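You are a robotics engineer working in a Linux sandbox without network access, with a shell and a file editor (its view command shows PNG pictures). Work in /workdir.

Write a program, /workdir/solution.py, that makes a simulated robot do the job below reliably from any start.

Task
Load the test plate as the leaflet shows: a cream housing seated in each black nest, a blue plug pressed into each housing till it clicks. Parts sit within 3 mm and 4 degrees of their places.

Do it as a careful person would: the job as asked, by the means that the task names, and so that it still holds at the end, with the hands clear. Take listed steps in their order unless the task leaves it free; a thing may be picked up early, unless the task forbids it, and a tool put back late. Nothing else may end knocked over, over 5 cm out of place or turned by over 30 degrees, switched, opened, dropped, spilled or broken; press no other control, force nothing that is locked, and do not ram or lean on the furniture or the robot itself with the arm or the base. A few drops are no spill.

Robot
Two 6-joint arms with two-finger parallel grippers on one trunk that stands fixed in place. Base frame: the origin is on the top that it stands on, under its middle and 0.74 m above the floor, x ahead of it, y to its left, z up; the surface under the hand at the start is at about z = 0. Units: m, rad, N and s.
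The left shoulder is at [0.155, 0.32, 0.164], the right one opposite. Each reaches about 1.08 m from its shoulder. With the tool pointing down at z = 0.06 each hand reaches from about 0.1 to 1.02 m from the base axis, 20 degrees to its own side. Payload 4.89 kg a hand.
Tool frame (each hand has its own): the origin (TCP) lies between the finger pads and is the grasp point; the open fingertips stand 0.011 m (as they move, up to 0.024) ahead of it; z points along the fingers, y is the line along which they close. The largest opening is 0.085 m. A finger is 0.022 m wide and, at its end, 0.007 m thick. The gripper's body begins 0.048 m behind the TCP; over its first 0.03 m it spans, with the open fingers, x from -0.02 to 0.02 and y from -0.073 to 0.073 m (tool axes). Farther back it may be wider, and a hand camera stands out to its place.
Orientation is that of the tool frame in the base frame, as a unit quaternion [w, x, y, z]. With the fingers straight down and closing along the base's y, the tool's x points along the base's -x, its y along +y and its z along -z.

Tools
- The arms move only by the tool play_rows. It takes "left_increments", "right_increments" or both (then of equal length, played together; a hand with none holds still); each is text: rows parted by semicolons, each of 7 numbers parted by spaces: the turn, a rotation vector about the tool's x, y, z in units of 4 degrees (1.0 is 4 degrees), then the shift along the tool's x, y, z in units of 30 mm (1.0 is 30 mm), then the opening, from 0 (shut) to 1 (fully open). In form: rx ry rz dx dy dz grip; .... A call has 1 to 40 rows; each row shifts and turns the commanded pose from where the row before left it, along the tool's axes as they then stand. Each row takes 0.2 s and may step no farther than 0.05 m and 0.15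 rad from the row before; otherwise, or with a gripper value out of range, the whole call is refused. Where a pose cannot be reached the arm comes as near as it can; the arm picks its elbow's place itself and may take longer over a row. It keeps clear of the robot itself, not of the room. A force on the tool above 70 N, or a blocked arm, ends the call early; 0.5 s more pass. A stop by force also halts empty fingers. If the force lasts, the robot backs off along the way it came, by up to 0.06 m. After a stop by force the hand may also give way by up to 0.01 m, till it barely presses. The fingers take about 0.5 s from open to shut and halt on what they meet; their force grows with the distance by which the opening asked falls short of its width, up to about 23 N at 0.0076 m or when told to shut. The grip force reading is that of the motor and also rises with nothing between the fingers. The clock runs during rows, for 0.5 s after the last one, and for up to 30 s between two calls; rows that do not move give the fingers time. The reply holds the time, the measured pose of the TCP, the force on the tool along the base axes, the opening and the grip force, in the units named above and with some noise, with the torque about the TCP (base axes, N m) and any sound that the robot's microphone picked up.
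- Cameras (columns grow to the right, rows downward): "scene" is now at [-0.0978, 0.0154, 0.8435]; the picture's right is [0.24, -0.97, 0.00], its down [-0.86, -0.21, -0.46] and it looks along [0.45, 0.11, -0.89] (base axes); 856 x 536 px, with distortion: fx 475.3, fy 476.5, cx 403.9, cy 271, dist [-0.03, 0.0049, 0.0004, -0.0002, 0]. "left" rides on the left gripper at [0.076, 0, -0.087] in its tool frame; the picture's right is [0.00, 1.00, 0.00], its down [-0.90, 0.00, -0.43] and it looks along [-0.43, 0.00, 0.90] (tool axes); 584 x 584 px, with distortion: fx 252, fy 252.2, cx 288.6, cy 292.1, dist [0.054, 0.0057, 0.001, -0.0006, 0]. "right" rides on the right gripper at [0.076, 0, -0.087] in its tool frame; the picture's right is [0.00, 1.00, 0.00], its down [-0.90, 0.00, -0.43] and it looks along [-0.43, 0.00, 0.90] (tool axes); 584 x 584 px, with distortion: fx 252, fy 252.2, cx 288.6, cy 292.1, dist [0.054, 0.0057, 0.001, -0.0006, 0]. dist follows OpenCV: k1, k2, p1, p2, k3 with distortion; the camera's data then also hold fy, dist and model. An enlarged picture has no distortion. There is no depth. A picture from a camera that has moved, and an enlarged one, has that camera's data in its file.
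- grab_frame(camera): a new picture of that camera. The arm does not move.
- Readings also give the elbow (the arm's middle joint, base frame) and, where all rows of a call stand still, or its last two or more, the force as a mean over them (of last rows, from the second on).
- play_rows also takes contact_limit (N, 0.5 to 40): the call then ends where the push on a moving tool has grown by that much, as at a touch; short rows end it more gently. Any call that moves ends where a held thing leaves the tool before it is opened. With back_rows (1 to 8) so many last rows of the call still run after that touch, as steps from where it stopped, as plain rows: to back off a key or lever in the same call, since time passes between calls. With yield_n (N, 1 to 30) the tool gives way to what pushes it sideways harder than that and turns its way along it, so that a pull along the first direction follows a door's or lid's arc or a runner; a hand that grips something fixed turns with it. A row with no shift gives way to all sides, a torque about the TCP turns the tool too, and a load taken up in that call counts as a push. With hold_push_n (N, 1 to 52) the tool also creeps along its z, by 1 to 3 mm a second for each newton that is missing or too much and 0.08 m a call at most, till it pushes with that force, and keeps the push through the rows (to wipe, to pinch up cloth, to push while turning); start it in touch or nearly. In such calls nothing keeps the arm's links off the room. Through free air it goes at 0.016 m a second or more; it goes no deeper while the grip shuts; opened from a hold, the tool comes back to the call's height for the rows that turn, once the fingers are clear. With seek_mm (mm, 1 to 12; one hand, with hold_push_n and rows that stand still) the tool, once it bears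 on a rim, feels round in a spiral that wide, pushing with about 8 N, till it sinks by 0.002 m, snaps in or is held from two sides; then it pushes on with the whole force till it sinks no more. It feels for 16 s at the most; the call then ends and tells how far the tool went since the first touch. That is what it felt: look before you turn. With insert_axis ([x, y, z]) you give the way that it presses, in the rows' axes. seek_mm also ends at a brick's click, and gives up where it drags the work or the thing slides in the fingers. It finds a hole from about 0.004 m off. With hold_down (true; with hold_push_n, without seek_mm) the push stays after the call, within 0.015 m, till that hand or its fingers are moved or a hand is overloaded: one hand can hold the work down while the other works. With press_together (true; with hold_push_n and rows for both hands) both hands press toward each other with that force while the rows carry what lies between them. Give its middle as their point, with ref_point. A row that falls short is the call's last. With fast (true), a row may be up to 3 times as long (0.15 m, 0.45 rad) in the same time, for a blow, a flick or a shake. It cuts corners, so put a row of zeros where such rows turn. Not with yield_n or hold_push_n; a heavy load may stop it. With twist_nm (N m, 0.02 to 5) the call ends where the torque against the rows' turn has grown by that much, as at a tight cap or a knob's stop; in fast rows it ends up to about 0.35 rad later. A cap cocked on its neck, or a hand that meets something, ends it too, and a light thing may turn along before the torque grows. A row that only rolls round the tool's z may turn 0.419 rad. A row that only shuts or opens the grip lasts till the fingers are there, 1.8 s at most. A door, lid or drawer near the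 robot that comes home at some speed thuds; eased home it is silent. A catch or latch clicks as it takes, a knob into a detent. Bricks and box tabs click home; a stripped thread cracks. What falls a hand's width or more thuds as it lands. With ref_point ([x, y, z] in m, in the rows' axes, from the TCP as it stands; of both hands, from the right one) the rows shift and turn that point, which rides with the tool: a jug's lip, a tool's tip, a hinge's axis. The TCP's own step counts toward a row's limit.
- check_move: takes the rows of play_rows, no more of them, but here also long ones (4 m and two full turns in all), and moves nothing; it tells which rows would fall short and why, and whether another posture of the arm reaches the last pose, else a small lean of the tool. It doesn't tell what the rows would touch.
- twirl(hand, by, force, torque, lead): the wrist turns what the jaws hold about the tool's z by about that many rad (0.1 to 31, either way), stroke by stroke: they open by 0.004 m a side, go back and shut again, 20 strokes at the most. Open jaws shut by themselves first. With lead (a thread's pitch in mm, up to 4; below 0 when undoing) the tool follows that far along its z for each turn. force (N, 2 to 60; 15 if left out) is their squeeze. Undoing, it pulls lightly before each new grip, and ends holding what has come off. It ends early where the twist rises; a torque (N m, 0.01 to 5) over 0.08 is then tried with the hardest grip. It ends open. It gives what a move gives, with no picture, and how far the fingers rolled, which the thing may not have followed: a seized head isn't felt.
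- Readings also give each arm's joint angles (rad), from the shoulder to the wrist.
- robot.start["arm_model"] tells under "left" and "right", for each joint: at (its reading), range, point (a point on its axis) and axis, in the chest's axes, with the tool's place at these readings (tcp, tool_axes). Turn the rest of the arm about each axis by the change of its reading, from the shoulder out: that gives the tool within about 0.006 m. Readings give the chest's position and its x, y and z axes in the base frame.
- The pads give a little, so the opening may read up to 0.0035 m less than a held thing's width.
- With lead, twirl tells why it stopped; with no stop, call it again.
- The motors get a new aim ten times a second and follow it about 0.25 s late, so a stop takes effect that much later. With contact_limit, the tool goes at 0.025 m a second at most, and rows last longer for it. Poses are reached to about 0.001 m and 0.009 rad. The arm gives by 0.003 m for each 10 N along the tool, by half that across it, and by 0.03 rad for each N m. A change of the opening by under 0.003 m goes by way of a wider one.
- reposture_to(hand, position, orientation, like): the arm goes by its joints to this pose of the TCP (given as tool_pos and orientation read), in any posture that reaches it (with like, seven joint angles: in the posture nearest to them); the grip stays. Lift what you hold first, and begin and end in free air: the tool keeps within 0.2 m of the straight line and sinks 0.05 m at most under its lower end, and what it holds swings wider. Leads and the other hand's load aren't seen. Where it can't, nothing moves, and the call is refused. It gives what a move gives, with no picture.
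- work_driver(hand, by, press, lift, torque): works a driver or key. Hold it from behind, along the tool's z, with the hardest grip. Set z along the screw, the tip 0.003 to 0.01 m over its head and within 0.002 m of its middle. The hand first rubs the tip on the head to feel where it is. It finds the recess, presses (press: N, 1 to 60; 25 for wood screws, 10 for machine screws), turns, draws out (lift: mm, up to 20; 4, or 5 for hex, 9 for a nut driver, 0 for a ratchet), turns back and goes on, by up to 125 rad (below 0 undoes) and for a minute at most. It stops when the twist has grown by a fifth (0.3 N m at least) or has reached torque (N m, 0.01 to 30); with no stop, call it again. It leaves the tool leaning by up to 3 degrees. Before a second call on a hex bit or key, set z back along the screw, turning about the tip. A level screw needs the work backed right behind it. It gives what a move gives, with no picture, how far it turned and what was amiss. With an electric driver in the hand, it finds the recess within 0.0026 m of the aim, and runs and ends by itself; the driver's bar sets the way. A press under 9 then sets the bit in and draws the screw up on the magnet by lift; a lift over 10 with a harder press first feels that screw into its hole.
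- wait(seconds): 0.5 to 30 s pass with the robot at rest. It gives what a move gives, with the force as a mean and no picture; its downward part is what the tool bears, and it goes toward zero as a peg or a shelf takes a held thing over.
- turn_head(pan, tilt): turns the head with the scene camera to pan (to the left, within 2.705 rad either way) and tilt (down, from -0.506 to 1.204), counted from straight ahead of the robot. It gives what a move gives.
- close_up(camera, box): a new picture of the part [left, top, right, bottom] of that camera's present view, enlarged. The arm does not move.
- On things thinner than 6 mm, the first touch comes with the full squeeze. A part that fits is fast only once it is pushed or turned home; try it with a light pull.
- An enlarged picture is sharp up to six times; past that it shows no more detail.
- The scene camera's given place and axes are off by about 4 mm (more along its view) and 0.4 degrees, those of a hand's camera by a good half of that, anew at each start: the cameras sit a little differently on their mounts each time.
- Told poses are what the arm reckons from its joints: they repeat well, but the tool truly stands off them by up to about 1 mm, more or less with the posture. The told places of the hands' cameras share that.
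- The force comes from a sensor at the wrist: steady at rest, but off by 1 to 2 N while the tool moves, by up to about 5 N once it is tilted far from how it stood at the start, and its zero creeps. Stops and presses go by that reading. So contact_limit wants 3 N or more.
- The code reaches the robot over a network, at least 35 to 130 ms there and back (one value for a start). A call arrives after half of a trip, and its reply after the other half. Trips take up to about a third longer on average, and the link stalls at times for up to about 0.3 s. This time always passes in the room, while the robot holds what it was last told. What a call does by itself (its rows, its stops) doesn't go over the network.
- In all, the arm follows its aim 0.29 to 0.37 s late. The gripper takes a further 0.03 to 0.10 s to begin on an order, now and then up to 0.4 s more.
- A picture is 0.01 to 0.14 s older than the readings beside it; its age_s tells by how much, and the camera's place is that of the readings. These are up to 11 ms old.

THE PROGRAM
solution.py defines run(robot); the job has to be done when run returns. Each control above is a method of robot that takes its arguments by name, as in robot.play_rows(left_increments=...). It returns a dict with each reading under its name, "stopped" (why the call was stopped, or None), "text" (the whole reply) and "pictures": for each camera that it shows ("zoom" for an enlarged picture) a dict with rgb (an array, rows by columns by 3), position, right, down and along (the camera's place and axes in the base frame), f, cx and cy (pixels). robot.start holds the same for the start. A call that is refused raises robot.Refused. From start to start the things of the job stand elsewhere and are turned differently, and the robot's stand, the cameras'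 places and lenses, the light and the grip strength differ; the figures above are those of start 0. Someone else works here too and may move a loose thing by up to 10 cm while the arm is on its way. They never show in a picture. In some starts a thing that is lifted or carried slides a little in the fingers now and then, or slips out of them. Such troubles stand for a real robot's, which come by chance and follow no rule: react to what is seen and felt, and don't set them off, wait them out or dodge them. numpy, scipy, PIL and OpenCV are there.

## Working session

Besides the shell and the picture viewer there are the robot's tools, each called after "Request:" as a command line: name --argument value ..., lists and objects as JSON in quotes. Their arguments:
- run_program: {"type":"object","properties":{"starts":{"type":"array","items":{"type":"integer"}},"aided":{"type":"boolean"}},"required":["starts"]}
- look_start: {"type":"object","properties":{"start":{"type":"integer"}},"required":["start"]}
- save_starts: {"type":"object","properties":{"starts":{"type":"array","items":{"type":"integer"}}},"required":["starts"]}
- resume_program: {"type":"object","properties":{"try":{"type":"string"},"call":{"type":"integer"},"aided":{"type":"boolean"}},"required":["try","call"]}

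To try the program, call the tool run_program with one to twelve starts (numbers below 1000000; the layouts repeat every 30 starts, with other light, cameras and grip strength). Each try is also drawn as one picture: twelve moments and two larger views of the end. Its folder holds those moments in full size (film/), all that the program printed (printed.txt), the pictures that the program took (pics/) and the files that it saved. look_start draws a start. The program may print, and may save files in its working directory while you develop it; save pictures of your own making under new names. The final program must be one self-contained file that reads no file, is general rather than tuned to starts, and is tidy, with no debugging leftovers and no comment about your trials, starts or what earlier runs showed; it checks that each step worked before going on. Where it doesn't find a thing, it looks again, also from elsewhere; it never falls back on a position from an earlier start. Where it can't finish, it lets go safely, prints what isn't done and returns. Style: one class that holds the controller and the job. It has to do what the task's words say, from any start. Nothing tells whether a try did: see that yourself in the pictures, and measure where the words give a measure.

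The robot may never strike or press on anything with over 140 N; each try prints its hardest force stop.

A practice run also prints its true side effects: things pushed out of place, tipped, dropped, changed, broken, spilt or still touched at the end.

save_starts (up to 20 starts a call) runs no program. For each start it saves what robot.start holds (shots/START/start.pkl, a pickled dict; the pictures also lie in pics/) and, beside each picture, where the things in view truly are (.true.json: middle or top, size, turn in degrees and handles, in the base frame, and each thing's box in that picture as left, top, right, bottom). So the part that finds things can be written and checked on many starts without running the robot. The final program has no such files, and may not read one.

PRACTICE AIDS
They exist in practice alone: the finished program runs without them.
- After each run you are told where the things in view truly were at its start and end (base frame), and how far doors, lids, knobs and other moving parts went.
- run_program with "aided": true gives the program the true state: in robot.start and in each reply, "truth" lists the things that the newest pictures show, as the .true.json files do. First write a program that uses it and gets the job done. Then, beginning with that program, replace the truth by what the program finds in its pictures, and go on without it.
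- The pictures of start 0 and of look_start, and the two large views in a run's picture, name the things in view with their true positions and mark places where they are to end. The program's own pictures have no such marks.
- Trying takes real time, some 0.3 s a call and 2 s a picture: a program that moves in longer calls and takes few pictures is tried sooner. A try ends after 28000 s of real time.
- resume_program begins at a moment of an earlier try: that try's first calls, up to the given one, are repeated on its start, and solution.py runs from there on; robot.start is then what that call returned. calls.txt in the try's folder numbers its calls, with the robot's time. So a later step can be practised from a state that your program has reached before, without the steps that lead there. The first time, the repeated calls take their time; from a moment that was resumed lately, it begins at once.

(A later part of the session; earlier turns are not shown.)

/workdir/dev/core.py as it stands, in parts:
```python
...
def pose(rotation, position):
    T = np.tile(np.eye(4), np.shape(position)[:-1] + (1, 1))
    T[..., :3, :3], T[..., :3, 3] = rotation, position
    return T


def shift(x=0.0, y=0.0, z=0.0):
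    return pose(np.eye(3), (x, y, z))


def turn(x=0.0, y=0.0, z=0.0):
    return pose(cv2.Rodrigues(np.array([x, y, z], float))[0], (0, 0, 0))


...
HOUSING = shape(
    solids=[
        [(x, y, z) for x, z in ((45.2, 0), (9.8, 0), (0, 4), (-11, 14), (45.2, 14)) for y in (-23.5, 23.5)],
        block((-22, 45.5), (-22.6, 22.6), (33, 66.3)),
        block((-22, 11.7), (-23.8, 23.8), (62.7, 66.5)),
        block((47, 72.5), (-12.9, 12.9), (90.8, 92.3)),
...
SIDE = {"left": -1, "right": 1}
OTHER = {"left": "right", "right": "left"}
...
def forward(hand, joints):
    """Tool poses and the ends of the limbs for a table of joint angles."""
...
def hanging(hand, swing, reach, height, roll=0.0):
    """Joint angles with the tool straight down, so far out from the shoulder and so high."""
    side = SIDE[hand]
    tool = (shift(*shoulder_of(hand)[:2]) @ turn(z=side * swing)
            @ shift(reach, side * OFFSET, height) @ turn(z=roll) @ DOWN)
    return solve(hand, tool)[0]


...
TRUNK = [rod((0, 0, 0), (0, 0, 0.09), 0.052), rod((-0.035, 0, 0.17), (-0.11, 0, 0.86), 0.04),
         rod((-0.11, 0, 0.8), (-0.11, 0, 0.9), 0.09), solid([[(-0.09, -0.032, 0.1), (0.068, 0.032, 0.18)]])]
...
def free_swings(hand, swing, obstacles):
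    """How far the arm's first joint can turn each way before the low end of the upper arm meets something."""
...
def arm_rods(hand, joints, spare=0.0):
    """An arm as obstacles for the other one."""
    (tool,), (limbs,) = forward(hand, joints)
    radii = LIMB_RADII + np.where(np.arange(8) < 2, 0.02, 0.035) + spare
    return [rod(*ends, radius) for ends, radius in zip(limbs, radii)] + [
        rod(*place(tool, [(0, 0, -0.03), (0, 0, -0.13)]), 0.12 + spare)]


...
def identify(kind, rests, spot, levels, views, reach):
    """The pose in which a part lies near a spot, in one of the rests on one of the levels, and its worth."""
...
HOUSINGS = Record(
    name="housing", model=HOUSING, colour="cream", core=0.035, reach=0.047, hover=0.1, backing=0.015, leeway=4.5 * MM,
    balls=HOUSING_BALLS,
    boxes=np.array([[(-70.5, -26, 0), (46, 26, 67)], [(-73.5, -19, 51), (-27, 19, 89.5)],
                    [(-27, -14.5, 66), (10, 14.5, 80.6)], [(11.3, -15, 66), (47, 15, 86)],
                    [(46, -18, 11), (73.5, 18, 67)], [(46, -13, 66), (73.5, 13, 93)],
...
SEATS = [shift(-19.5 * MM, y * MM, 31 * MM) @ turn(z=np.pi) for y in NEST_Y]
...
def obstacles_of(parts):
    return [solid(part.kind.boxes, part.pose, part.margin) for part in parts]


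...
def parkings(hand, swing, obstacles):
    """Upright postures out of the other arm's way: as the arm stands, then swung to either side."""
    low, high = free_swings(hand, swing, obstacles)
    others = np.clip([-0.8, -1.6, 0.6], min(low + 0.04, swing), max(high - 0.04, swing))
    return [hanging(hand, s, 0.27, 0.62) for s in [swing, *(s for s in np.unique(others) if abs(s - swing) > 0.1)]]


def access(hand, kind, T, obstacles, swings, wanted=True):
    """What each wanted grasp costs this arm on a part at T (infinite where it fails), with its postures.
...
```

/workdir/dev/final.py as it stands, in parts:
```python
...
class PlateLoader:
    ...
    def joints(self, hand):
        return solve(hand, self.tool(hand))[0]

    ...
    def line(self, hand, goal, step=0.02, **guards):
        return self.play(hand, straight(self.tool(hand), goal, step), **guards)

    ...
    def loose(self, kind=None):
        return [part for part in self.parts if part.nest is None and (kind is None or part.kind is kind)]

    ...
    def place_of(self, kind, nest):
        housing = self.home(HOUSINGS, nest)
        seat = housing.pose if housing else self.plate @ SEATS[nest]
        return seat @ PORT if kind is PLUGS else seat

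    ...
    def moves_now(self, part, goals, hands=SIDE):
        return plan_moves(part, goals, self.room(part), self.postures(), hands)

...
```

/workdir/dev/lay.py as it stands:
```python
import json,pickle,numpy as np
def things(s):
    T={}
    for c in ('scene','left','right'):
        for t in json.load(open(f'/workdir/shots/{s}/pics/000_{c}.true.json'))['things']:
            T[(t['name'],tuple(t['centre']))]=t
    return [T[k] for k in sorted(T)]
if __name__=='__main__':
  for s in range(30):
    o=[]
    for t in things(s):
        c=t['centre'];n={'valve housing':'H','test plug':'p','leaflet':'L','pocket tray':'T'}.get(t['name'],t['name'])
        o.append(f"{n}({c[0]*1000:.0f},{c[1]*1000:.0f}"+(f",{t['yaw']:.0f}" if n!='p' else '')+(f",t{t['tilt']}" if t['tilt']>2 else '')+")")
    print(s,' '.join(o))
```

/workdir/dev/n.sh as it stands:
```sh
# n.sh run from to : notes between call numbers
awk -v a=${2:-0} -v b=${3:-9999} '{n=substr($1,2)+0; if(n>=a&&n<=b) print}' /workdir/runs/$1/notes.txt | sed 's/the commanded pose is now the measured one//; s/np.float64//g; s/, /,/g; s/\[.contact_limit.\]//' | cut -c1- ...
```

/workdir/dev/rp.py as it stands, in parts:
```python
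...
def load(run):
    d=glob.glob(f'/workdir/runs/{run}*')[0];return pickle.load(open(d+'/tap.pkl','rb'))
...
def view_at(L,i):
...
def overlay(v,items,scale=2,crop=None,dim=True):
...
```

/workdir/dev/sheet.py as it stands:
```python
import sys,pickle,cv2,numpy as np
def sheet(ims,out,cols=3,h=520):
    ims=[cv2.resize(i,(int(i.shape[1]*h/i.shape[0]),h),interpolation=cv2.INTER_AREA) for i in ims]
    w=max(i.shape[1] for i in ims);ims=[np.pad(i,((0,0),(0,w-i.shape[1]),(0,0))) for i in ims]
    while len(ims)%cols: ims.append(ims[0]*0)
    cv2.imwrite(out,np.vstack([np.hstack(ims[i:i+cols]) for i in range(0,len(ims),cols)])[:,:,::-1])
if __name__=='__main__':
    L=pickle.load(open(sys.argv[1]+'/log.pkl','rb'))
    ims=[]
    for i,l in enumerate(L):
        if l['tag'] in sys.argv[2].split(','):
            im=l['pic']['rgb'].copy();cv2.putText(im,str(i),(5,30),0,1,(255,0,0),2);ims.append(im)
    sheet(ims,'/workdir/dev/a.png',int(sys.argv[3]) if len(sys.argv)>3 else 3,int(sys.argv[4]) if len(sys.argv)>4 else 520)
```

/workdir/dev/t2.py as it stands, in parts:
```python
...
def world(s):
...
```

Request:
run_program --starts '[42,45,47,52,41,59]' --aided true

```text
start 42: the program ran to its end; ended at 451 s after 200 calls; force stops 0; side effects: none; picture: runs/028_start42/film.png
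truly, at the start (base frame, m): valve housing middle [0.181, 0.176, 0.052], turned 158.0 degrees; valve housing middle [0.342, 0.44, 0.06], turned -92.0 degrees; valve housing middle [0.439, 0.437, 0.06], turned -92.0 degrees; test plug middle [0.479, -0.002, 0.013], turned 91.0 degrees; test plug middle [0.191, -0.103, 0.013], turned -1.0 degrees; test plug middle [0.208, 0.068, 0.013], turned 99.0 degrees; leaflet middle [0.622, 0.143, 0.133], turned -88.0 degrees; plug tray middle [0.328, -0.085, 0.006], turned -90.0 degrees; retaining cap middle [0.388, -0.223, 0.012], turned 90.0 degrees
truly, at the end (base frame, m): valve housing middle [0.333, 0.275, 0.083], turned 180.0 degrees; valve housing middle [0.334, 0.163, 0.083], turned 179.0 degrees; valve housing middle [0.334, 0.054, 0.083], turned -180.0 degrees; test plug middle [0.338, 0.275, 0.116], turned 69.0 degrees; test plug middle [0.339, 0.163, 0.116], turned 44.0 degrees; test plug middle [0.339, 0.054, 0.116], turned 168.0 degrees
setback: the housing has slipped out
setback: the plug has slipped out

start 45: the program ran to its end; ended at 178 s after 76 calls; force stops 0; side effects: none; picture: runs/028_start45/film.png
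truly, at the start (base frame, m): valve housing middle [0.16, 0.643, 0.06], turned -86.0 degrees; valve housing middle [0.534, 0.706, 0.052], turned 32.0 degrees; valve housing middle [0.412, 0.369, 0.052], turned -83.0 degrees; test plug middle [0.071, 0.201, 0.013], turned -25.0 degrees; test plug middle [0.431, 0.165, 0.013], turned 106.0 degrees; test plug middle [0.091, 0.134, 0.013], turned 60.0 degrees; leaflet middle [0.576, 0.395, 0.133], turned -91.0 degrees; pocket tray middle [0.257, 0.648, 0.011], turned -86.0 degrees; retaining cap middle [0.338, -0.023, 0.012], turned 90.0 degrees; diaphragm middle [0.338, -0.09, 0.012], turned 90.0 degrees; retaining cap middle [0.268, -0.023, 0.012], turned 90.0 degrees; plug tray middle [0.278, 0.115, 0.006], turned -90.0 degrees; plunger middle [0.338, -0.17, 0.018], turned 90.0 degrees; diaphragm tray middle [0.268, -0.055, 0.005], turned -90.0 degrees; diaphragm middle [0.268, -0.09, 0.012], turned 90.0 degrees
truly, at the end (base frame, m): valve housing middle [0.284, 0.474, 0.083], turned -180.0 degrees; valve housing middle [0.285, 0.365, 0.083], turned -180.0 degrees; valve housing middle [0.412, 0.369, 0.052], turned -83.0 degrees; test plug middle [0.071, 0.201, 0.013], turned -25.0 degrees; test plug middle [0.431, 0.165, 0.013], turned 106.0 degrees; test plug middle [0.091, 0.134, 0.013], turned 60.0 degrees
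setback: the housing can't be taken as planned
not done: no housing in nest 3
not done: no plug in nest 1
not done: no plug in nest 2
not done: no plug in nest 3

start 47: the program ran to its end; ended at 887 s after 347 calls; force stops 0; side effects: none; picture: runs/028_start47/film.png
truly, at the start (base frame, m): valve housing middle [0.168, 0.633, 0.057], turned 179.0 degrees; valve housing middle [0.348, 0.714, 0.06], turned -85.0 degrees; valve housing middle [0.444, 0.722, 0.06], turned -85.0 degrees; test plug middle [0.454, 0.393, 0.013], turned -10.0 degrees; test plug middle [0.099, 0.246, 0.013], turned -69.0 degrees; test plug middle [0.212, 0.419, 0.013], turned 19.0 degrees; retaining cap middle [0.388, 0.027, 0.012], turned 90.0 degrees; diaphragm middle [0.388, -0.04, 0.012], turned 90.0 degrees; retaining cap middle [0.318, 0.027, 0.012], turned 90.0 degrees; diaphragm middle [0.318, -0.04, 0.012], turned 90.0 degrees; diaphragm tray middle [0.318, -0.005, 0.005], turned -90.0 degrees; plunger middle [0.388, -0.12, 0.018], turned 90.0 degrees; plunger middle [0.318, -0.12, 0.018], turned 90.0 degrees; retaining cap middle [0.248, 0.027, 0.012], turned 90.0 degrees; diaphragm middle [0.248, -0.04, 0.012], turned 90.0 degrees; plunger holder middle [0.318, -0.12, 0.007], turned -90.0 degrees
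truly, at the end (base frame, m): valve housing middle [0.335, 0.304, 0.083], turned 180.0 degrees; valve housing middle [0.335, 0.416, 0.083], turned -180.0 degrees; valve housing middle [0.335, 0.526, 0.083], turned 180.0 degrees; test plug middle [0.341, 0.416, 0.116], turned 34.0 degrees; test plug middle [0.34, 0.526, 0.116], turned 12.0 degrees; test plug middle [0.356, 0.474, 0.025], turned -18.0 degrees
setback: the housing has slipped out
setback: the housing has slipped out
setback: the housing can't be made out in the hand
setback: the housing can't be made out in the hand
setback: the housing can't be made out in the hand
setback: the plug has slipped out
setback: the plug isn't held as it should be
setback: the plug can't be taken as planned
setback: the plug can't be taken as planned
not done: no plug in nest 3

start 52: the program ran to its end; ended at 372 s after 108 calls; force stops 0; side effects: none; picture: runs/028_start52/film.png
truly, at the start (base frame, m): valve housing middle [0.108, 0.637, 0.06], turned -81.0 degrees; valve housing middle [0.203, 0.652, 0.06], turned -81.0 degrees; valve housing middle [0.299, 0.667, 0.06], turned -81.0 degrees; test plug middle [0.405, 0.392, 0.013], turned -114.0 degrees; test plug middle [0.121, 0.139, 0.013], turned -38.0 degrees; test plug middle [0.116, 0.261, 0.013], turned 8.0 degrees; retaining cap middle [0.338, -0.023, 0.012], turned 90.0 degrees; plug tray middle [0.278, 0.115, 0.006], turned -90.0 degrees; diaphragm middle [0.338, -0.09, 0.012], turned 90.0 degrees; retaining cap middle [0.268, -0.023, 0.012], turned 90.0 degrees; leaflet middle [0.56, 0.382, 0.133], turned -94.0 degrees; pocket tray middle [0.204, 0.65, 0.011], turned -81.0 degrees; diaphragm tray middle [0.268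, -0.055, 0.005], turned -90.0 degrees; diaphragm middle [0.268, -0.09, 0.012], turned 90.0 degrees; plunger middle [0.338, -0.17, 0.018], turned 90.0 degrees; retaining cap middle [0.198, -0.023, 0.012], turned 90.0 degrees
truly, at the end (base frame, m): valve housing middle [-0.011, 0.13, 0.051], turned 135.0 degrees; valve housing middle [0.285, 0.475, 0.083], turned 180.0 degrees; valve housing middle [0.17, 0.284, 0.036], turned -162.0 degrees; test plug middle [0.405, 0.392, 0.013], turned -114.0 degrees; test plug middle [0.121, 0.139, 0.013], turned -38.0 degrees; test plug middle [0.094, 0.255, 0.013], turned 41.0 degrees
setback: the housing has slipped out
not done: no housing in nest 2
not done: no housing in nest 3
not done: no plug in nest 1
not done: no plug in nest 2
not done: no plug in nest 3

start 41: the program ran to its end; ended at 541 s after 185 calls; force stops 0; side effects: none; picture: runs/028_start41/film.png
truly, at the start (base frame, m): valve housing middle [0.166, 0.596, 0.052], turned -3.0 degrees; valve housing middle [0.342, 0.727, 0.06], turned -89.0 degrees; valve housing middle [0.439, 0.729, 0.06], turned -89.0 degrees; test plug middle [0.043, 0.304, 0.013], turned -173.0 degrees; test plug middle [0.169, 0.287, 0.013], turned -142.0 degrees; test plug middle [0.2, 0.135, 0.013], turned 154.0 degrees; pocket tray middle [0.342, 0.726, 0.011], turned -89.0 degrees; retaining cap middle [0.388, 0.027, 0.012], turned 90.0 degrees; diaphragm middle [0.388, -0.04, 0.012], turned 90.0 degrees; plunger middle [0.388, -0.12, 0.018], turned 90.0 degrees; retaining cap middle [0.318, 0.027, 0.012], turned 90.0 degrees; diaphragm middle [0.318, -0.04, 0.012], turned 90.0 degrees; diaphragm tray middle [0.318, -0.005, 0.005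], turned -90.0 degrees; plunger middle [0.318, -0.12, 0.018], turned 90.0 degrees; plunger holder middle [0.318, -0.12, 0.007], turned -90.0 degrees; retaining cap middle [0.248, 0.027, 0.012], turned 90.0 degrees
truly, at the end (base frame, m): valve housing middle [0.334, 0.526, 0.083], turned 180.0 degrees; valve housing middle [0.334, 0.416, 0.083], turned -180.0 degrees; valve housing middle [0.335, 0.305, 0.083], turned -180.0 degrees; test plug middle [0.043, 0.304, 0.013], turned -173.0 degrees; test plug middle [0.145, 0.367, 0.013], turned 167.0 degrees; test plug middle [0.339, 0.526, 0.116], turned -139.0 degrees
setback: the housing has slipped out
setback: the plug has slipped out
setback: the plug can't be taken as planned
not done: no plug in nest 2
not done: no plug in nest 3

start 59: the program ran to its end; ended at 6806 s after 977 calls; force stops 0; side effects: none; picture: runs/028_start59/film.png
truly, at the start (base frame, m): valve housing middle [0.141, 0.809, 0.057], turned -125.0 degrees; valve housing middle [0.327, 0.815, 0.06], turned -95.0 degrees; valve housing middle [0.424, 0.807, 0.06], turned -95.0 degrees; test plug middle [0.148, 0.518, 0.013], turned -99.0 degrees; test plug middle [0.528, 0.357, 0.013], turned -44.0 degrees; test plug middle [0.441, 0.489, 0.015], turned -68.0 degrees; plunger middle [0.388, -0.02, 0.018], turned 90.0 degrees; diaphragm middle [0.388, 0.06, 0.012], turned 90.0 degrees; plunger middle [0.318, -0.02, 0.018], turned 90.0 degrees; diaphragm middle [0.318, 0.06, 0.012], turned 90.0 degrees; retaining cap middle [0.388, 0.127, 0.012], turned 90.0 degrees; plunger holder middle [0.318, -0.02, 0.007], turned -90.0 degrees; retaining cap middle [0.318, 0.127, 0.012], turned 90.0 degrees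; pocket tray middle [0.327, 0.813, 0.011], turned -95.0 degrees; diaphragm tray middle [0.318, 0.095, 0.005], turned -90.0 degrees; plunger middle [0.248, -0.02, 0.018], turned 90.0 degrees
truly, at the end (base frame, m): valve housing middle [0.333, 0.63, 0.084], turned 178.0 degrees; valve housing middle [0.338, 0.587, 0.131], turned -177.0 degrees; valve housing middle [0.334, 0.513, 0.083], turned -179.0 degrees; test plug middle [0.461, 0.319, 0.013], turned -145.0 degrees; test plug middle [0.528, 0.357, 0.013], turned -44.0 degrees; test plug middle [0.441, 0.489, 0.015], turned -68.0 degrees
setback: the housing has slipped out
setback: the housing has slipped out
setback: the housing isn't where it was
setback: the housing isn't where it was
setback: the housing isn't where it was
setback: the housing isn't where it was
setback: the housing isn't where it was
setback: the housing isn't where it was
setback: the housing isn't where it was
setback: the housing isn't where it was
setback: the housing can't be taken as planned
setback: the housing isn't where it was
setback: the housing isn't where it was
setback: the housing isn't where it was
setback: the housing isn't where it was
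setback: the housing can't be taken as planned
setback: the housing isn't where it was
setback: the housing isn't where it was
setback: the housing isn't where it was
setback: the housing isn't where it was
setback: the housing isn't where it was
setback: the housing isn't where it was
setback: the housing isn't where it was
setback: the housing isn't where it was
setback: the housing isn't where it was
setback: the housing isn't where it was
setback: the housing isn't where it was
not done: no housing in nest 1
not done: no housing in nest 3
not done: no plug in nest 1
not done: no plug in nest 2
not done: no plug in nest 3
```

```bash
cd /workdir; sh dev/n.sh 028_start45 55 300 170 | grep -v "\] plate"; echo; sh dev/n.sh 028_start52 20 300 170 | grep -v "\] plate"; echo;  sh dev/n.sh 028_start41 135 300 170 | grep -v "\] plate"
```

```text
[57 t148] place housing[286.0,365.3,83.2] y179.9 t0.0 | err[1.0,0.3,0.2] y-180.0 t0 [0.52] 0.97
[57 t148] MOVE left housing [407.9,370.7] > 2 [285.0,255.6] cost 2.12 lean 7 g152 2.2s
[61 t156] again housing[412.4,367.6,52.7] y-82.8 t0.3 | err[0.4,-1.4,0.7] y-83.0 t0 ([0.42],[])
[61 t156] RECOVER RuntimeError: the housing can't be taken as planned
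[63 t161] NO MOVE
[67 t165] again plug[431.3,165.4,14.0] y-0.1 t0.0 | err[0.3,0.4,1.0] y106.0 t0 ([0.42],[]) ([0.8],[])
[71 t170] again plug[91.6,134.2,14.0] y0.5 t0.0 | err[0.6,0.2,1.0] y60.0 t0 ([0.62],[]) ([0.78],[])
[75 t174] again plug[70.3,201.2,14.7] y-0.3 t4.3 | err[-0.7,0.2,1.7] y-25.0 t0 ([0.6],[]) ([0.74],[])
[75 t174] NO MOVE

[21 t58] mounts {'left': ([-2.1,-0.7,2.0],(0.8)),'right': ([-2.3,0.7,1.6],(0.8))}
[24 t62] mounts {'left': ([-2.1,-0.7,2.0],(0.8)),'right': ([-2.3,0.7,1.6],(0.8))}
[24 t62] MOVE left housing [109.0,638.3] > None [-20.0,140.0] cost 1.04 lean 14 g118 14.8s
[29 t89] again housing[107.4,636.3,61.1] y-81.2 t0.5 | err[-0.6,-0.7,1.1] y-81.0 t0 ([0.54],[])
[32 t99]   grip 0.0487
[36 t112] held housing[-29.9,150.8,102.7] y135.1 t1.4 | err[-0.9,1.8,-0.3] y135.0 t0 0.75 moved [1.2,0.3,6.3] [-0.   1.8  0.2]
[38 t120]   stop left [0.0,0.1,6.9] [0.6,-0.4,-1.0] [] 
[42 t124] again housing[-11.8,131.2,52.1] y135.1 t11.3 | err[-0.8,1.2,1.1] y135.0 t11 ([0.36],[0.37,0.37,0.22])
[42 t124] MOVE left housing [202.9,652.9] > 0 [287.3,476.6] cost 0.85 lean 14 g118 7.3s
[45 t142] again housing[202.7,651.2,60.6] y-81.2 t0.2 | err[-0.3,-0.8,0.6] y-81.0 t0 ([0.54],[])
[48 t151]   grip 0.0487
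[52 t160] held housing[269.7,477.2,130.0] y178.5 t0.8 | err[-0.3,0.2,-0.0] y179.0 t1 0.71 moved [-0.1,0.5,7.9] [-0.1  0.9  0.2]
[55 t169]   stop left [-0.7,0.4,4.2] [1.4,-0.2,1.2] [] 
[59 t173] place housing[283.7,474.8,83.2] y179.7 t0.0 | err[-1.3,-0.2,0.2] y180.0 t0 [0.56] 0.97
[59 t173] MOVE left housing [298.9,666.3] > 1 [285.1,364.8] cost 0.66 lean 0 g5 6.1s
[62 t185] again housing[297.9,665.6,60.0] y-81.3 t1.0 | err[-1.1,-1.4,-0.0] y-81.0 t0 ([0.49],[])
[65 t195]   grip 0.0487
[67 t205] INJECTED DROP [277.9,345.9,150.1]
[68 t206] PLAY the housing has slipped out [277.6,365.0,140.5] [0.0,-0.3,0.2]
[68 t206] RECOVER RuntimeError: the housing has slipped out
[77 t218] identify [0.38,0.38,0.17,0.19]
[80 t252] identify [0.37,0.37,0.0,0.0,0.23,0.21]
[83 t285] identify [0.36,0.36,0.36,0.36,0.0,0.0]
[86 t319] identify [0.53]
[89 t326] identify [0.17,0.3]
[89 t326] found housing[225.3,303.7,85.0] y151.6 t62.2 | err[55.3,19.7,49.0] y-162.0 t90
[92 t342] place housing[284.7,474.0,83.2] y179.5 t0.0 | err[-0.3,-1.0,0.2] y180.0 t0 [0.48] 0.96
[95 t346] again housing[169.4,283.6,37.2] y-162.4 t89.8 | err[-0.6,-0.4,1.2] y-162.0 t90 ([0.03],[0.5,0.5,0.4])
[95 t346] NO MOVE
[99 t355] again plug[93.6,254.8,14.0] y-0.6 t0.0 | err[-0.4,-0.2,1.0] y41.0 t3 ([-0.02],[0.46,0.31,0.3]) ([0.64],[0.63,0.34,0.34])
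[103 t360] again plug[120.0,139.4,14.0] y-0.2 t0.0 | err[-1.0,0.4,1.0] y-38.0 t0 ([0.67],[]) ([0.72],[])
[107 t365] again plug[403.5,392.3,14.0] y-0.3 t0.0 | err[-1.5,0.3,1.0] y-114.0 t0 ([0.55],[]) ([0.84],[])
[107 t365] NO MOVE

[137 t417]   grip 0.018
[141 t428] place housing[334.5,526.4,83.2] y179.7 t0.0 | err[-0.5,0.4,0.2] y180.0 t0 [0.45] 0.83
[142 t428] held plug[343.2,525.9,168.8] y179.7 t0.9 | err[0.2,-0.1,-1.2] y-139.0 t1 0.91 moved [-0.5,0.1,3.0] [-0.1  1.3  0. ]
[145 t437]   stop left [-0.1,0.0,5.8] [-0.5,0.1,1.2] ['heard: snap'] 
[149 t442] place plug[337.9,526.5,116.5] y179.7 t0.0 | err[-1.1,0.5,0.5] y-139.0 t0 [0.57] 0.88
[149 t442] MOVE right plug [171.7,283.2] > 1 [338.3,416.0] cost 0.72 lean 10 g64 1.6s
[155 t456] again plug[170.3,287.6,14.0] y-0.1 t0.0 | err[1.3,0.6,1.0] y-142.0 t0 ([0.56],[]) ([0.81],[])
[158 t464]   grip 0.0176
[160 t469] INJECTED DROP [228.2,359.3,160.7]
[161 t471] PLAY the plug has slipped out [252.8,379.3,192.5] [-0.2,0.3,-0.1]
[161 t471] RECOVER RuntimeError: the plug has slipped out
[172 t495] identify [0.41]
[172 t495] found plug[148.2,367.0,17.3] y-155.1 t111.7 | err[3.2,-0.0,4.3] y167.0 t111
[172 t495] MOVE left plug [38.4,313.8] > 1 [338.3,416.0] cost 2.16 lean 38 g92 0.7s
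[177 t503] again plug[143.8,365.7,13.2] y-103.4 t108.2 | err[-1.2,-1.3,0.2] y167.0 t111 ([0.2],[0.35,0.28,0.27]) ([0.48],[0.48,0.37,0.37])
[177 t503] RECOVER RuntimeError: the plug can't be taken as planned
[179 t508] NO MOVE
[184 t527] again plug[146.8,367.9,13.8] y-155.0 t113.0 | err[1.8,0.9,0.8] y167.0 t111 ([0.44],[]) ([0.59],[0.59,0.42,0.34])
[184 t527] NO MOVE
```

```bash
cd /workdir; sh dev/n.sh 028_start59 20 175 150 | grep -v "\] plate\|grip\|stop left"; echo; sh dev/n.sh 028_start47 20 400 150 | grep -v "\] plate\|grip\|stop left\|\] place"
```

```text
[22 t63] mounts {'left': ([-0.6,-1.0,3.4],(0.77)),'right': ([-2.9,-0.9,1.7],(0.8))}
[26 t69] again plug[440.5,488.5,15.5] y0.2 t10.5 | err[-0.5,-0.5,0.5] y-68.0 t11 ([0.55],[]) ([0.72],[])
[26 t69] MOVE left housing [146.3,806.5] > 0 [334.9,623.3] cost 0.25 lean 7 g4 7.5s
[30 t84] again housing[139.9,808.6,56.2] y-125.0 t5.9 | err[-1.1,-0.4,-0.8] y-125.0 t6 ([0.52],[])
[34 t96] PLAY the housing has slipped out [128.0,790.8,112.1] [0.6,-0.2,0.0]
[34 t96] RECOVER RuntimeError: the housing has slipped out
[43 t108] identify [0.36,0.36]
[43 t108] found housing[133.6,804.6,55.4] y-115.8 t6.3 | err[-0.4,-0.4,-0.6] y-116.0 t6
[43 t108] MOVE left housing [139.2,803.9] > 0 [334.9,623.3] cost 0.21 lean 6 g4 5.3s
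[47 t133] again housing[132.5,804.3,55.6] y-115.7 t5.9 | err[-1.5,-0.7,-0.4] y-116.0 t6 ([0.4],[0.4,0.4,0.28])
[54 t150] held housing[320.3,623.3,137.4] y179.5 t1.2 | err[-0.7,0.3,-1.6] y180.0 t1 0.73 moved [-2.0,-0.1,2.1] [ 0.  -1.   0.2]
[61 t163] place housing[333.5,626.2,83.2] y-179.9 t0.0 | err[-1.5,0.2,0.2] y-180.0 t0 [0.51] 0.99
[61 t163] MOVE left housing [419.6,809.2] > 1 [334.2,515.5] cost 0.39 lean 2 g4 3.3s
[64 t171] again housing[422.4,806.1,59.6] y-95.0 t0.8 | err[-1.6,-0.9,-0.4] y-95.0 t0 ([0.38],[0.38,0.38,0.25])
[71 t192] held housing[320.0,515.4,128.5] y179.5 t1.4 | err[-1.0,1.4,-1.5] y180.0 t2 0.77 moved [0.5,0.7,9.5] [0.1 1.4 0.2]
[78 t205] place housing[333.7,515.5,83.2] y179.9 t0.0 | err[-1.3,0.5,0.2] y-180.0 t0 [0.52] 0.98
[78 t205] MOVE left plug [146.1,514.9] > None [460.0,320.0] cost 1.89 lean 31 g38 5.0s
[83 t216] again plug[147.6,518.4,14.0] y0.1 t0.0 | err[-0.4,0.4,1.0] y-99.0 t0 ([0.56],[]) ([0.8],[])
[90 t232] held plug[459.6,320.1,69.6] y0.2 t2.9 | err[-0.4,0.1,2.6] y-145.0 t1 0.8 moved [2.0,-0.2,-0.6] [-0.   2.9 -0. ]
[97 t242] again plug[461.6,319.2,14.0] y0.3 t0.0 | err[0.6,0.2,1.0] y-145.0 t0 ([0.58],[]) ([0.77],[])
[97 t242] MOVE left housing [324.1,813.8] > 2 [334.2,405.1] cost 0.33 lean 3 g4 1.0s
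[101 t251] again housing[326.0,814.2,59.1] y-95.0 t0.4 | err[-1.0,-0.8,-0.9] y-95.0 t0 ([0.29],[0.31,0.31,0.25])
[106 t273] INJECTED DROP [340.0,535.3,217.8]
[107 t275] PLAY the housing has slipped out [327.1,491.7,214.1] [0.4,0.2,0.2]
[107 t275] RECOVER RuntimeError: the housing has slipped out
[116 t285] identify [0.11,0.16,0.0,0.04]
[119 t319] identify [0.11,0.11,0.06,0.07,0.0,0.07]
[122 t352] identify [0.1,0.1,0.11,0.13,0.06,0.13]
[125 t386] identify [0.19,0.11,0.16,0.1]
[128 t419] identify [0.11,0.13,0.09,0.09,0.0,0.0]
[128 t419] identify [0.17,0.15,0.14,0.15,0.0,0.0]
[131 t454] identify [0.1,0.1,0.08,0.08,0.08,0.13]
[135 t492] identify [0.15,0.17,0.08,0.08,0.08,0.13]
[138 t525] identify [0.0,0.0,0.03,0.03,0.0,0.04]
[142 t546] identify [0.09,0.09,0.08,0.08,0.03,0.04]
[145 t576] identify [0.07,0.12,0.0,0.03,0.06,0.0]
[148 t606] identify [0.05,0.11]
[151 t621] identify [0.04,0.08,0.13,0.14,0.0,0.0]
[154 t645] place housing[333.2,515.0,83.2] y-180.0 t0.0 | err[-0.8,2.0,0.2] y-179.0 t1 [0.31] 0.97
[156 t646] again housing[334.9,512.9,81.2] y-178.1 t3.3 | err[0.9,-0.1,-1.8] y-179.0 t1 ([0.26],[0.29,0.29,0.26])
[160 t657] again plug[440.7,488.6,15.6] y0.2 t11.5 | err[-0.3,-0.4,0.6] y-68.0 t11 ([0.63],[]) ([0.78],[])
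[163 t661] place housing[332.4,628.8,83.2] y179.2 t0.0 | err[-0.6,-1.2,-0.8] y178.0 t4 [0.25] 0.97
[165 t662] again housing[332.4,628.8,83.2] y179.2 t0.0 | err[-0.6,-1.2,-0.8] y178.0 t4 ([0.16],[0.16,0.14,0.14])
[171 t682] identify [0.17,0.14,0.17,0.17,0.0,0.0]
[174 t716] identify [0.17,0.17,0.0,0.0]

[21 t60] mounts {'left': ([-0.9,-0.5,-0.6],(0.79)),'right': ([1.0,1.1,-1.8],(0.82))}
[26 t73] again plug[213.0,418.8,14.0] y0.0 t0.0 | err[1.0,-0.2,1.0] y19.0 t0 ([0.51],[]) ([0.89],[])
[26 t73] MOVE left housing [172.8,637.0] > 0 [337.3,523.0] cost 0.99 lean 10 g118 9.4s
[30 t88] again housing[167.3,632.2,57.5] y179.3 t5.1 | err[-0.7,-0.8,0.5] y179.0 t6 ([0.35],[0.35,0.35,0.24])
[35 t106] INJECTED DROP [171.6,627.9,126.4]
[36 t107] PLAY the housing has slipped out [214.5,611.5,135.0] [-0.8,-0.1,-0.3]
[36 t107] RECOVER RuntimeError: the housing has slipped out
[45 t118] identify [0.34,0.34]
[45 t118] found housing[186.8,626.4,56.8] y174.0 t6.7 | err[0.8,0.4,-0.2] y174.0 t6
[49 t138] again plug[212.7,418.9,14.0] y0.0 t0.0 | err[0.7,-0.1,1.0] y19.0 t0 ([0.53],[]) ([0.88],[])
[49 t138] MOVE left housing [190.5,631.3] > 0 [337.3,523.0] cost 1.01 lean 13 g118 8.9s
[53 t153] again housing[185.8,625.5,58.1] y174.1 t5.9 | err[-0.2,-0.5,1.1] y174.0 t6 ([0.41],[])
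[57 t165] PLAY the housing has slipped out [167.1,625.4,124.0] [-0.5,-0.5,-0.7]
[57 t165] RECOVER RuntimeError: the housing has slipped out
[66 t179] identify [0.41]
[66 t179] found housing[175.5,560.5,31.5] y-168.1 t92.2 | err[0.5,1.5,3.5] y-168.0 t93
[66 t179] MOVE left housing [164.6,611.5] > None [596.9,816.9] cost 3.01 lean 26 g112 10.0s
[70 t197] again housing[175.5,559.5,29.2] y-167.9 t90.3 | err[0.5,0.5,1.2] y-168.0 t93 ([0.33],[0.33,0.33,0.22])
[77 t221] held housing[558.8,778.0,103.5] y-144.0 t88.8 | err[-13.2,6.0,-4.5] y-49.0 t87 0.41 moved [0.0,0.0,0.0] [ 0.  0. -0.]
[77 t221] RECOVER RuntimeError: the housing can't be made out in the hand
[83 t241] MOVE left housing [163.9,608.7] > None [596.9,816.9] cost 3.56 lean 27 g109 9.7s
[86 t258] again housing[181.2,561.7,28.9] y-170.9 t89.5 | err[1.2,0.7,0.9] y-171.0 t90 ([0.15],[0.32,0.32,0.16])
[89 t271] again housing[180.9,560.4,26.0] y-170.8 t87.8 | err[0.9,-0.6,-2.0] y-171.0 t90 ([0.33],[0.33,0.33,0.21])
[96 t295] held housing[558.2,782.4,112.2] y-59.9 t89.9 | err[-3.8,-0.6,-0.8] y-41.0 t90 0.5 moved [0.0,0.0,0.0] [ 0.  0. -0.]
[96 t295] RECOVER RuntimeError: the housing can't be made out in the hand
[102 t316] MOVE left housing [171.6,611.5] > None [596.9,816.9] cost 4.25 lean 28 g112 10.8s
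[105 t330] again housing[180.6,563.8,28.3] y-173.5 t90.0 | err[0.6,0.8,0.3] y-173.0 t90 ([0.35],[0.32,0.32,0.17])
[112 t355] held housing[562.8,780.1,111.8] y90.1 t90.6 | err[0.8,-0.9,-0.2] y33.0 t90 0.63 moved [-0.1,1.7,2.2] [-0.6  0.2  0.5]
[118 t367] again housing[574.8,791.7,71.0] y14.3 t89.7 | err[14.8,11.7,-3.0] y-133.0 t90 ([-0.06],[0.23,0.23,0.13])
[118 t367] MOVE left housing [442.7,723.6] > 0 [337.3,523.0] cost 0.45 lean 2 g4 5.0s
[122 t386] again housing[445.0,722.1,61.1] y-86.3 t0.9 | err[1.0,-0.9,1.1] y-86.0 t0 ([0.33],[0.29,0.29,0.25])
[129 t407] held housing[322.5,523.0,129.9] y-179.9 t1.7 | err[0.5,-0.0,-0.1] y180.0 t2 0.7 moved [-0.5,-0.7,8.3] [ 0.1  1.5 -0.1]
[136 t420] MOVE right plug [212.7,418.9] > None [200.0,160.0] cost 0.77 lean 11 g244 7.4s
[142 t444] again plug[210.8,418.9,14.0] y0.0 t0.0 | err[-1.2,-0.1,1.0] y19.0 t0 ([0.6],[]) ([0.76],[])
[149 t458] held plug[197.2,159.6,64.8] y-0.0 t0.3 | err[-1.8,-0.4,-1.2] y19.0 t1 0.91 moved [-1.1,0.7,2.5] [ 0.   0.2 -0. ]
[156 t468] again plug[201.6,159.6,14.6] y-0.0 t4.1 | err[0.6,-0.4,1.6] y19.0 t0 ([0.61],[]) ([0.79],[])
[156 t468] MOVE left housing [346.1,716.0] > 1 [336.2,415.4] cost 0.39 lean 4 g4 2.4s
[160 t486] again housing[348.6,715.9,60.5] y-86.2 t0.8 | err[0.6,-0.1,0.5] y-86.0 t0 ([0.25],[0.29,0.29,0.24])
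[167 t507] held housing[322.6,415.7,136.4] y180.0 t0.4 | err[-0.4,-0.3,-0.6] y180.0 t1 0.76 moved [-1.6,-0.5,1.8] [ 0.3  0.1 -0.1]
[174 t521] MOVE left housing [530.9,763.5] > None [523.1,743.1] cost 0.64 lean 0 g95 3.8s
[178 t531] again housing[559.5,780.6,75.1] y90.3 t90.2 | err[-0.5,0.6,1.1] y-133.0 t90 ([0.2],[0.41,0.25,0.2])
[181 t542] again housing[560.6,779.8,73.3] y-175.0 t90.0 | err[0.6,-0.2,-0.7] y-133.0 t90 ([0.34],[0.34,0.34,0.23])
[188 t562] held housing[560.1,779.6,112.8] y-49.0 t90.0 | err[0.1,3.6,-0.2] y-114.0 t91 0.51 moved [0.0,0.0,0.0] [ 0. -0.  0.]
[188 t562] RECOVER RuntimeError: the housing can't be made out in the hand
[194 t581] MOVE left housing [599.1,815.6] > None [560.0,720.0] cost 3.61 lean 30 g104 3.2s
[198 t590] again housing[557.8,777.8,75.7] y-154.2 t89.1 | err[-2.2,-3.2,1.7] y-136.0 t90 ([0.35],[0.35,0.35,0.22])
[205 t610] held housing[560.7,704.5,102.1] y-89.7 t0.9 | err[0.7,0.5,-1.9] y-90.0 t1 0.69 moved [-4.3,-0.6,2.8] [ 0.2 -0.6 -0.3]
[211 t622] again housing[559.1,719.6,50.7] y-90.2 t1.6 | err[0.1,1.6,-1.3] y-90.0 t0 ([0.44],[])
[211 t622] MOVE left housing [557.6,719.4] > 2 [336.1,304.8] cost 0.29 lean 2 g4 1.5s
[214 t628] again housing[559.9,717.9,52.9] y-90.4 t0.2 | err[0.9,-0.1,0.9] y-90.0 t0 ([0.33],[0.38,0.38,0.3])
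[222 t655] held housing[321.9,304.7,129.5] y179.5 t1.2 | err[-0.1,-0.3,-0.5] y180.0 t1 0.76 moved [0.6,-0.3,8.8] [0.  1.5 0.1]
[229 t668] MOVE left plug [200.7,159.4] > 0 [340.2,525.9] cost 0.45 lean 4 g395 1.6s
[234 t676] again plug[201.9,159.4,14.0] y0.1 t0.0 | err[0.9,-0.6,1.0] y19.0 t0 ([0.56],[]) ([0.68],[0.68,0.41,0.38])
[239 t693] INJECTED DROP [360.6,481.5,193.2]
[240 t694] PLAY the plug has slipped out [343.1,524.9,194.3] [-0.3,-0.4,-1.0]
[240 t694] RECOVER RuntimeError: the plug has slipped out
[251 t715] identify [0.69]
[251 t715] found plug[358.3,474.4,16.0] y-179.9 t178.1 | err[2.3,0.4,-9.0] y-18.0 t180
[256 t727] again plug[357.0,474.9,35.0] y157.0 t0.0 | err[1.0,0.9,10.0] y-18.0 t180 ([0.38],[0.56,0.52,0.41]) ([0.72],[])
[256 t727] MOVE left plug [455.6,395.6] > 0 [340.2,525.9] cost 0.62 lean 11 g36 1.2s
[261 t734] again plug[455.3,393.0,14.0] y-0.1 t0.0 | err[1.3,0.0,1.0] y-10.0 t0 ([0.57],[]) ([0.77],[])
[265 t737] again plug[455.7,392.6,14.0] y-0.1 t0.0 | err[1.7,-0.4,1.0] y-10.0 t0 ([0.59],[]) ([0.85],[])
[268 t745] RECOVER RuntimeError: the plug isn't held as it should be
[270 t750] MOVE left plug [455.7,392.6] > 0 [340.2,525.9] cost 1.01 lean 22 g457 1.2s
[275 t755] again plug[493.2,329.7,13.5] y-27.0 t111.2 | err[0.2,-1.3,0.5] y-10.0 t0 ([0.0],[0.36,0.3,0.29]) ([0.38],[0.41,0.38,0.28])
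[275 t755] RECOVER RuntimeError: the plug can't be taken as planned
[277 t760] MOVE left plug [101.0,244.3] > 0 [340.2,525.9] cost 1.18 lean 20 g367 1.2s
[282 t768] again plug[99.7,245.8,14.0] y0.2 t0.0 | err[0.7,-0.2,1.0] y-69.0 t0 ([0.57],[]) ([0.79],[])
[290 t784] held plug[342.5,524.6,172.8] y179.2 t1.7 | err[-0.5,-0.4,4.8] y11.0 t2 0.88 moved [1.0,-0.2,-3.1] [0.  1.4 0. ]
[297 t796] MOVE left plug [357.0,474.9] > 1 [339.7,414.6] cost 0.77 lean 0 g395 0.3s
[301 t802] again plug[356.1,479.2,14.2] y164.2 t178.4 | err[0.1,5.2,-10.8] y-18.0 t180 ([0.39],[0.47,0.35,0.35]) ([0.64],[0.79,0.69,0.59])
[301 t802] RECOVER RuntimeError: the plug can't be taken as planned
[303 t807] MOVE left plug [497.3,341.1] > None [210.9,160.0] cost 2.55 lean 7 g104 3.5s
[308 t816] again plug[494.1,331.0,14.0] y0.8 t0.0 | err[1.1,-0.0,1.0] y-10.0 t0 ([0.19],[0.54,0.47,0.37]) ([0.79],[])
[313 t824] again plug[494.4,330.9,14.0] y0.8 t0.0 | err[1.4,-0.1,1.0] y-10.0 t0 ([0.56],[]) ([0.79],[])
[320 t839] held plug[199.6,158.5,69.2] y-179.5 t55.2 | err[-2.4,-0.5,0.2] y20.0 t57 0.72 moved [2.2,-0.9,0.1] [0.  1.9 0. ]
[327 t849] again plug[200.0,159.0,16.1] y-179.7 t57.5 | err[-2.0,-1.0,1.1] y21.0 t59 ([0.51],[]) ([0.73],[])
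[327 t849] MOVE left plug [211.0,158.9] > 1 [339.7,414.6] cost 1.69 lean 29 g218 1.0s
[331 t853] again plug[201.4,159.0,16.1] y-179.7 t58.1 | err[-0.6,-1.0,1.1] y21.0 t59 ([0.49],[]) ([0.73],[])
[339 t869] held plug[339.7,415.1,174.4] y179.9 t1.4 | err[0.7,0.1,5.4] y33.0 t0 0.91 moved [2.2,-0.3,-2.4] [-0.   1.3 -0. ]
[346 t880] NO MOVE
```

```bash
cd /workdir; ls *.png dev/*.png /tmp/*leaf* 2>/dev/null | head -20; python3 - <<'EOF'
import sys;sys.path.insert(0,'/workdir/dev')
from rp import *
ims=[]
for run in ('028_start59','028_start47','028_start52','028_start41'):
    import os
    fs=sorted(glob.glob(f'/workdir/runs/{run}/film/*'));print(fs[-3:])
    ims.append(cv2.resize(cv2.imread(fs[-1]),(700,480)))
cv2.imwrite('/tmp/s.png',np.vstack([np.hstack(ims[:2]),np.hstack(ims[2:])]))
EOF
```

```text
dev/a.png
dev/b.png
dev/fit_g.png
dev/fit_h.png
dev/fit_p.png
dev/m0.png
dev/m1.png
dev/m2.png
dev/m3.png
dev/m4.png
['/workdir/runs/028_start59/film/09_5364s.png', '/workdir/runs/028_start59/film/10_5982s.png', '/workdir/runs/028_start59/film/11_6806s.png']
['/workdir/runs/028_start47/film/09_608s.png', '/workdir/runs/028_start47/film/10_752s.png', '/workdir/runs/028_start47/film/11_887s.png']
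['/workdir/runs/028_start52/film/09_251s.png', '/workdir/runs/028_start52/film/10_341s.png', '/workdir/runs/028_start52/film/11_372s.png']
['/workdir/runs/028_start41/film/09_408s.png', '/workdir/runs/028_start41/film/10_479s.png', '/workdir/runs/028_start41/film/11_541s.png']
```

View /tmp/s.png

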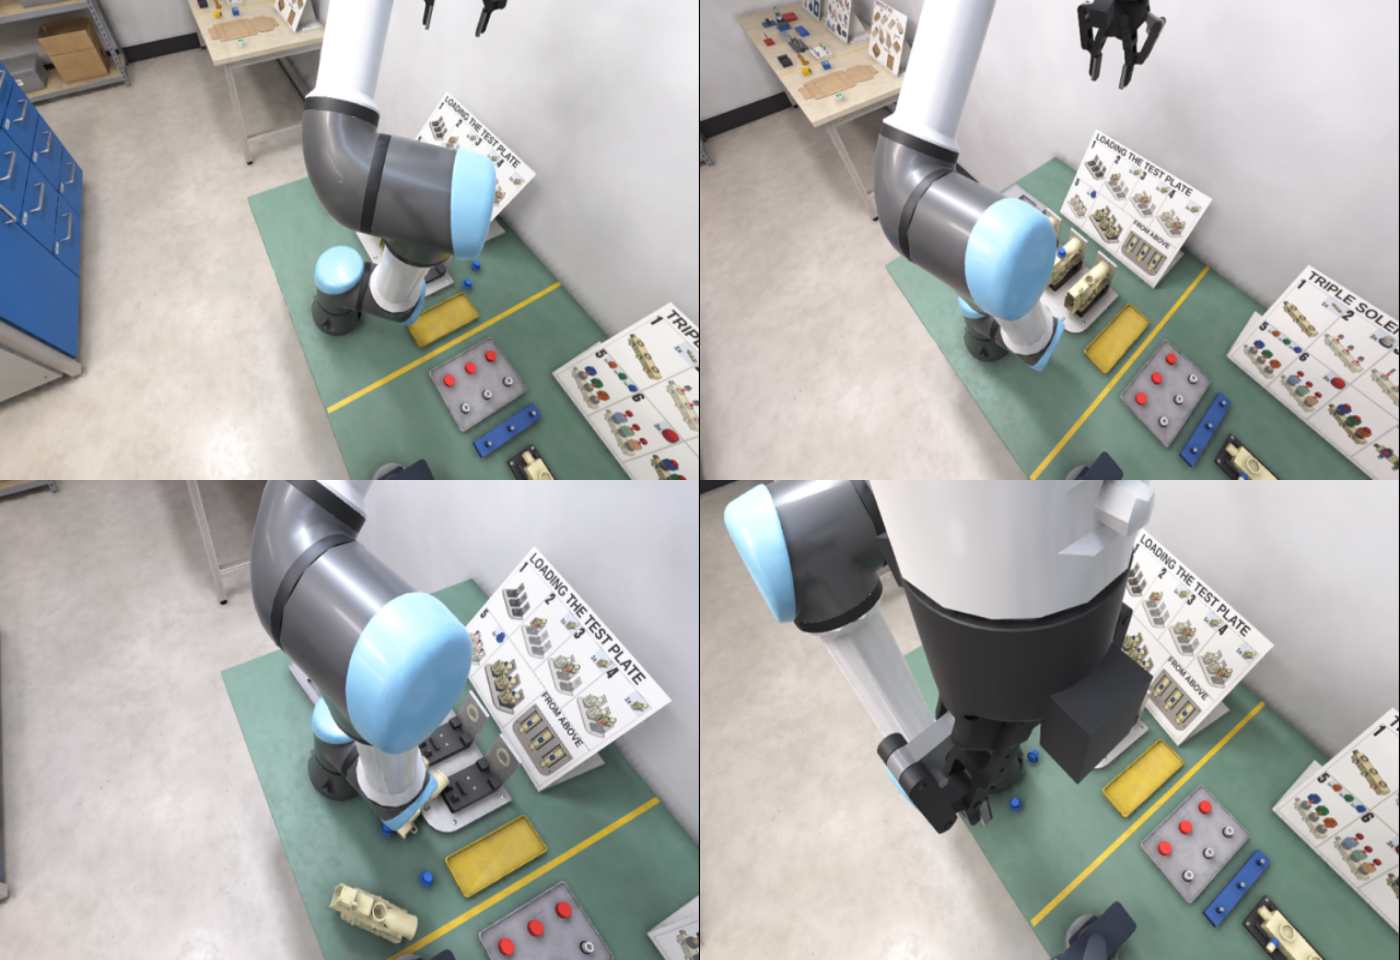

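```bash
cd /workdir/dev; cat > t10.py <<'EOF'
from t2 import *
import rp
def why(J,p):
    for h in SIDE:
        room=J.room(p);sw=free_swings(h,J.joints(h)[0],room+obstacles_of([p]))
        o=[]
        for pk in parkings(OTHER[h],J.joints(OTHER[h])[0],room+obstacles_of([p])):
            a=access(h,p.kind,p.pose,room+arm_rods(OTHER[h],pk),sw);o.append(f"park {pk[0]:.2f}: {a.cost.min():.2f}/{np.flatnonzero(np.isfinite(a.cost))[:6]}")
        a=access(h,p.kind,p.pose,room,(-3,3));b=access(h,p.kind,p.pose,TRUNK,(-3,3))
        print('  ',h,np.round(sw,2),o,'no arm',np.isfinite(a.cost).sum(),'empty room',np.isfinite(b.cost).sum())
def seat(J,p,n): p.pose=J.place_of(p.kind,n);p.nest=n;p.margin=.001
def up(J):
    for h in SIDE: J.line(h,forward(h,hanging(h,J.joints(h)[0],.27,.62))[0][0])
if __name__=='__main__':
    J=world(15);up(J);H=J.loose(HOUSINGS);print([p.pose[:2,3] for p in H])
    p=[p for p in H if p.pose[1,3]<.4][0]
    for n in range(3):
        print(n,[(m.hand,round(m.cost,2),m.first) for m in J.moves_now(p,[J.plate@SEATS[n]])])
    why(J,p)
    for q,n in zip([q for q in H if q is not p],(0,1)): seat(J,q,n)
    why(J,p)
    print('52')
    J=world(22);up(J);H=J.loose(HOUSINGS);seat(J,H[0],0);H[1].pose=shift(-.011,.13)@turn(z=2.36)
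    L=rp.load('028_start52');v=rp.view_at(L,95)
    T,w=identify(HOUSINGS,HOUSINGS.rests,np.array([.17,.284,0]),(0,.012),[v],.03);print(w,T.round(3));H[2].pose=T;H[2].margin=.001
    why(J,H[2])
    cv2.imwrite('/tmp/s.png',rp.overlay(v,[(HOUSING,T,(255,0,0))],1.5)[...,::-1])
EOF
OMP_NUM_THREADS=1 python3 t10.py
```

```text
[array([0.16 , 0.643]), array([0.412, 0.369]), array([0.534, 0.706])]
0 []
1 [('right', np.float64(2.39), np.int64(154))]
2 [('right', np.float64(2.18), np.int64(154)), ('left', np.float64(2.21), np.int64(154)), ('left', np.float64(2.36), np.int64(154)), ('left', np.float64(2.36), np.int64(154))]
   left [-2.16  2.9 ] ['park 0.72: 0.30/[153 154]', 'park -0.11: 0.30/[153 154]', 'park 0.60: 0.30/[153 154]'] no arm 2 empty room 66
   right [-0.15  2.9 ] ['park -0.77: 0.30/[153 154]', 'park -1.60: 0.30/[153 154]', 'park 0.60: 0.30/[153 154]'] no arm 2 empty room 58
   left [-0.77  2.9 ] ['park 0.72: 0.30/[153 154]', 'park -0.11: 0.30/[153 154]', 'park 0.60: 0.30/[153 154]'] no arm 2 empty room 66
   right [-0.15  2.9 ] ['park -0.77: 0.30/[153 154]', 'park 0.60: 0.30/[153 154]'] no arm 2 empty room 58
52
0.5014539003411127 [[-0.936  0.184  0.3    0.155]
 [-0.296  0.053 -0.954  0.333]
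 [-0.191 -0.982  0.005  0.036]
 [ 0.     0.     0.     1.   ]]
   left [-1.3  -1.22] ['park 0.71: inf/[]', 'park -0.11: inf/[]', 'park 0.60: inf/[]'] no arm 0 empty room 0
   right [-0.15  2.9 ] ['park -1.26: inf/[]'] no arm 8 empty room 8
```

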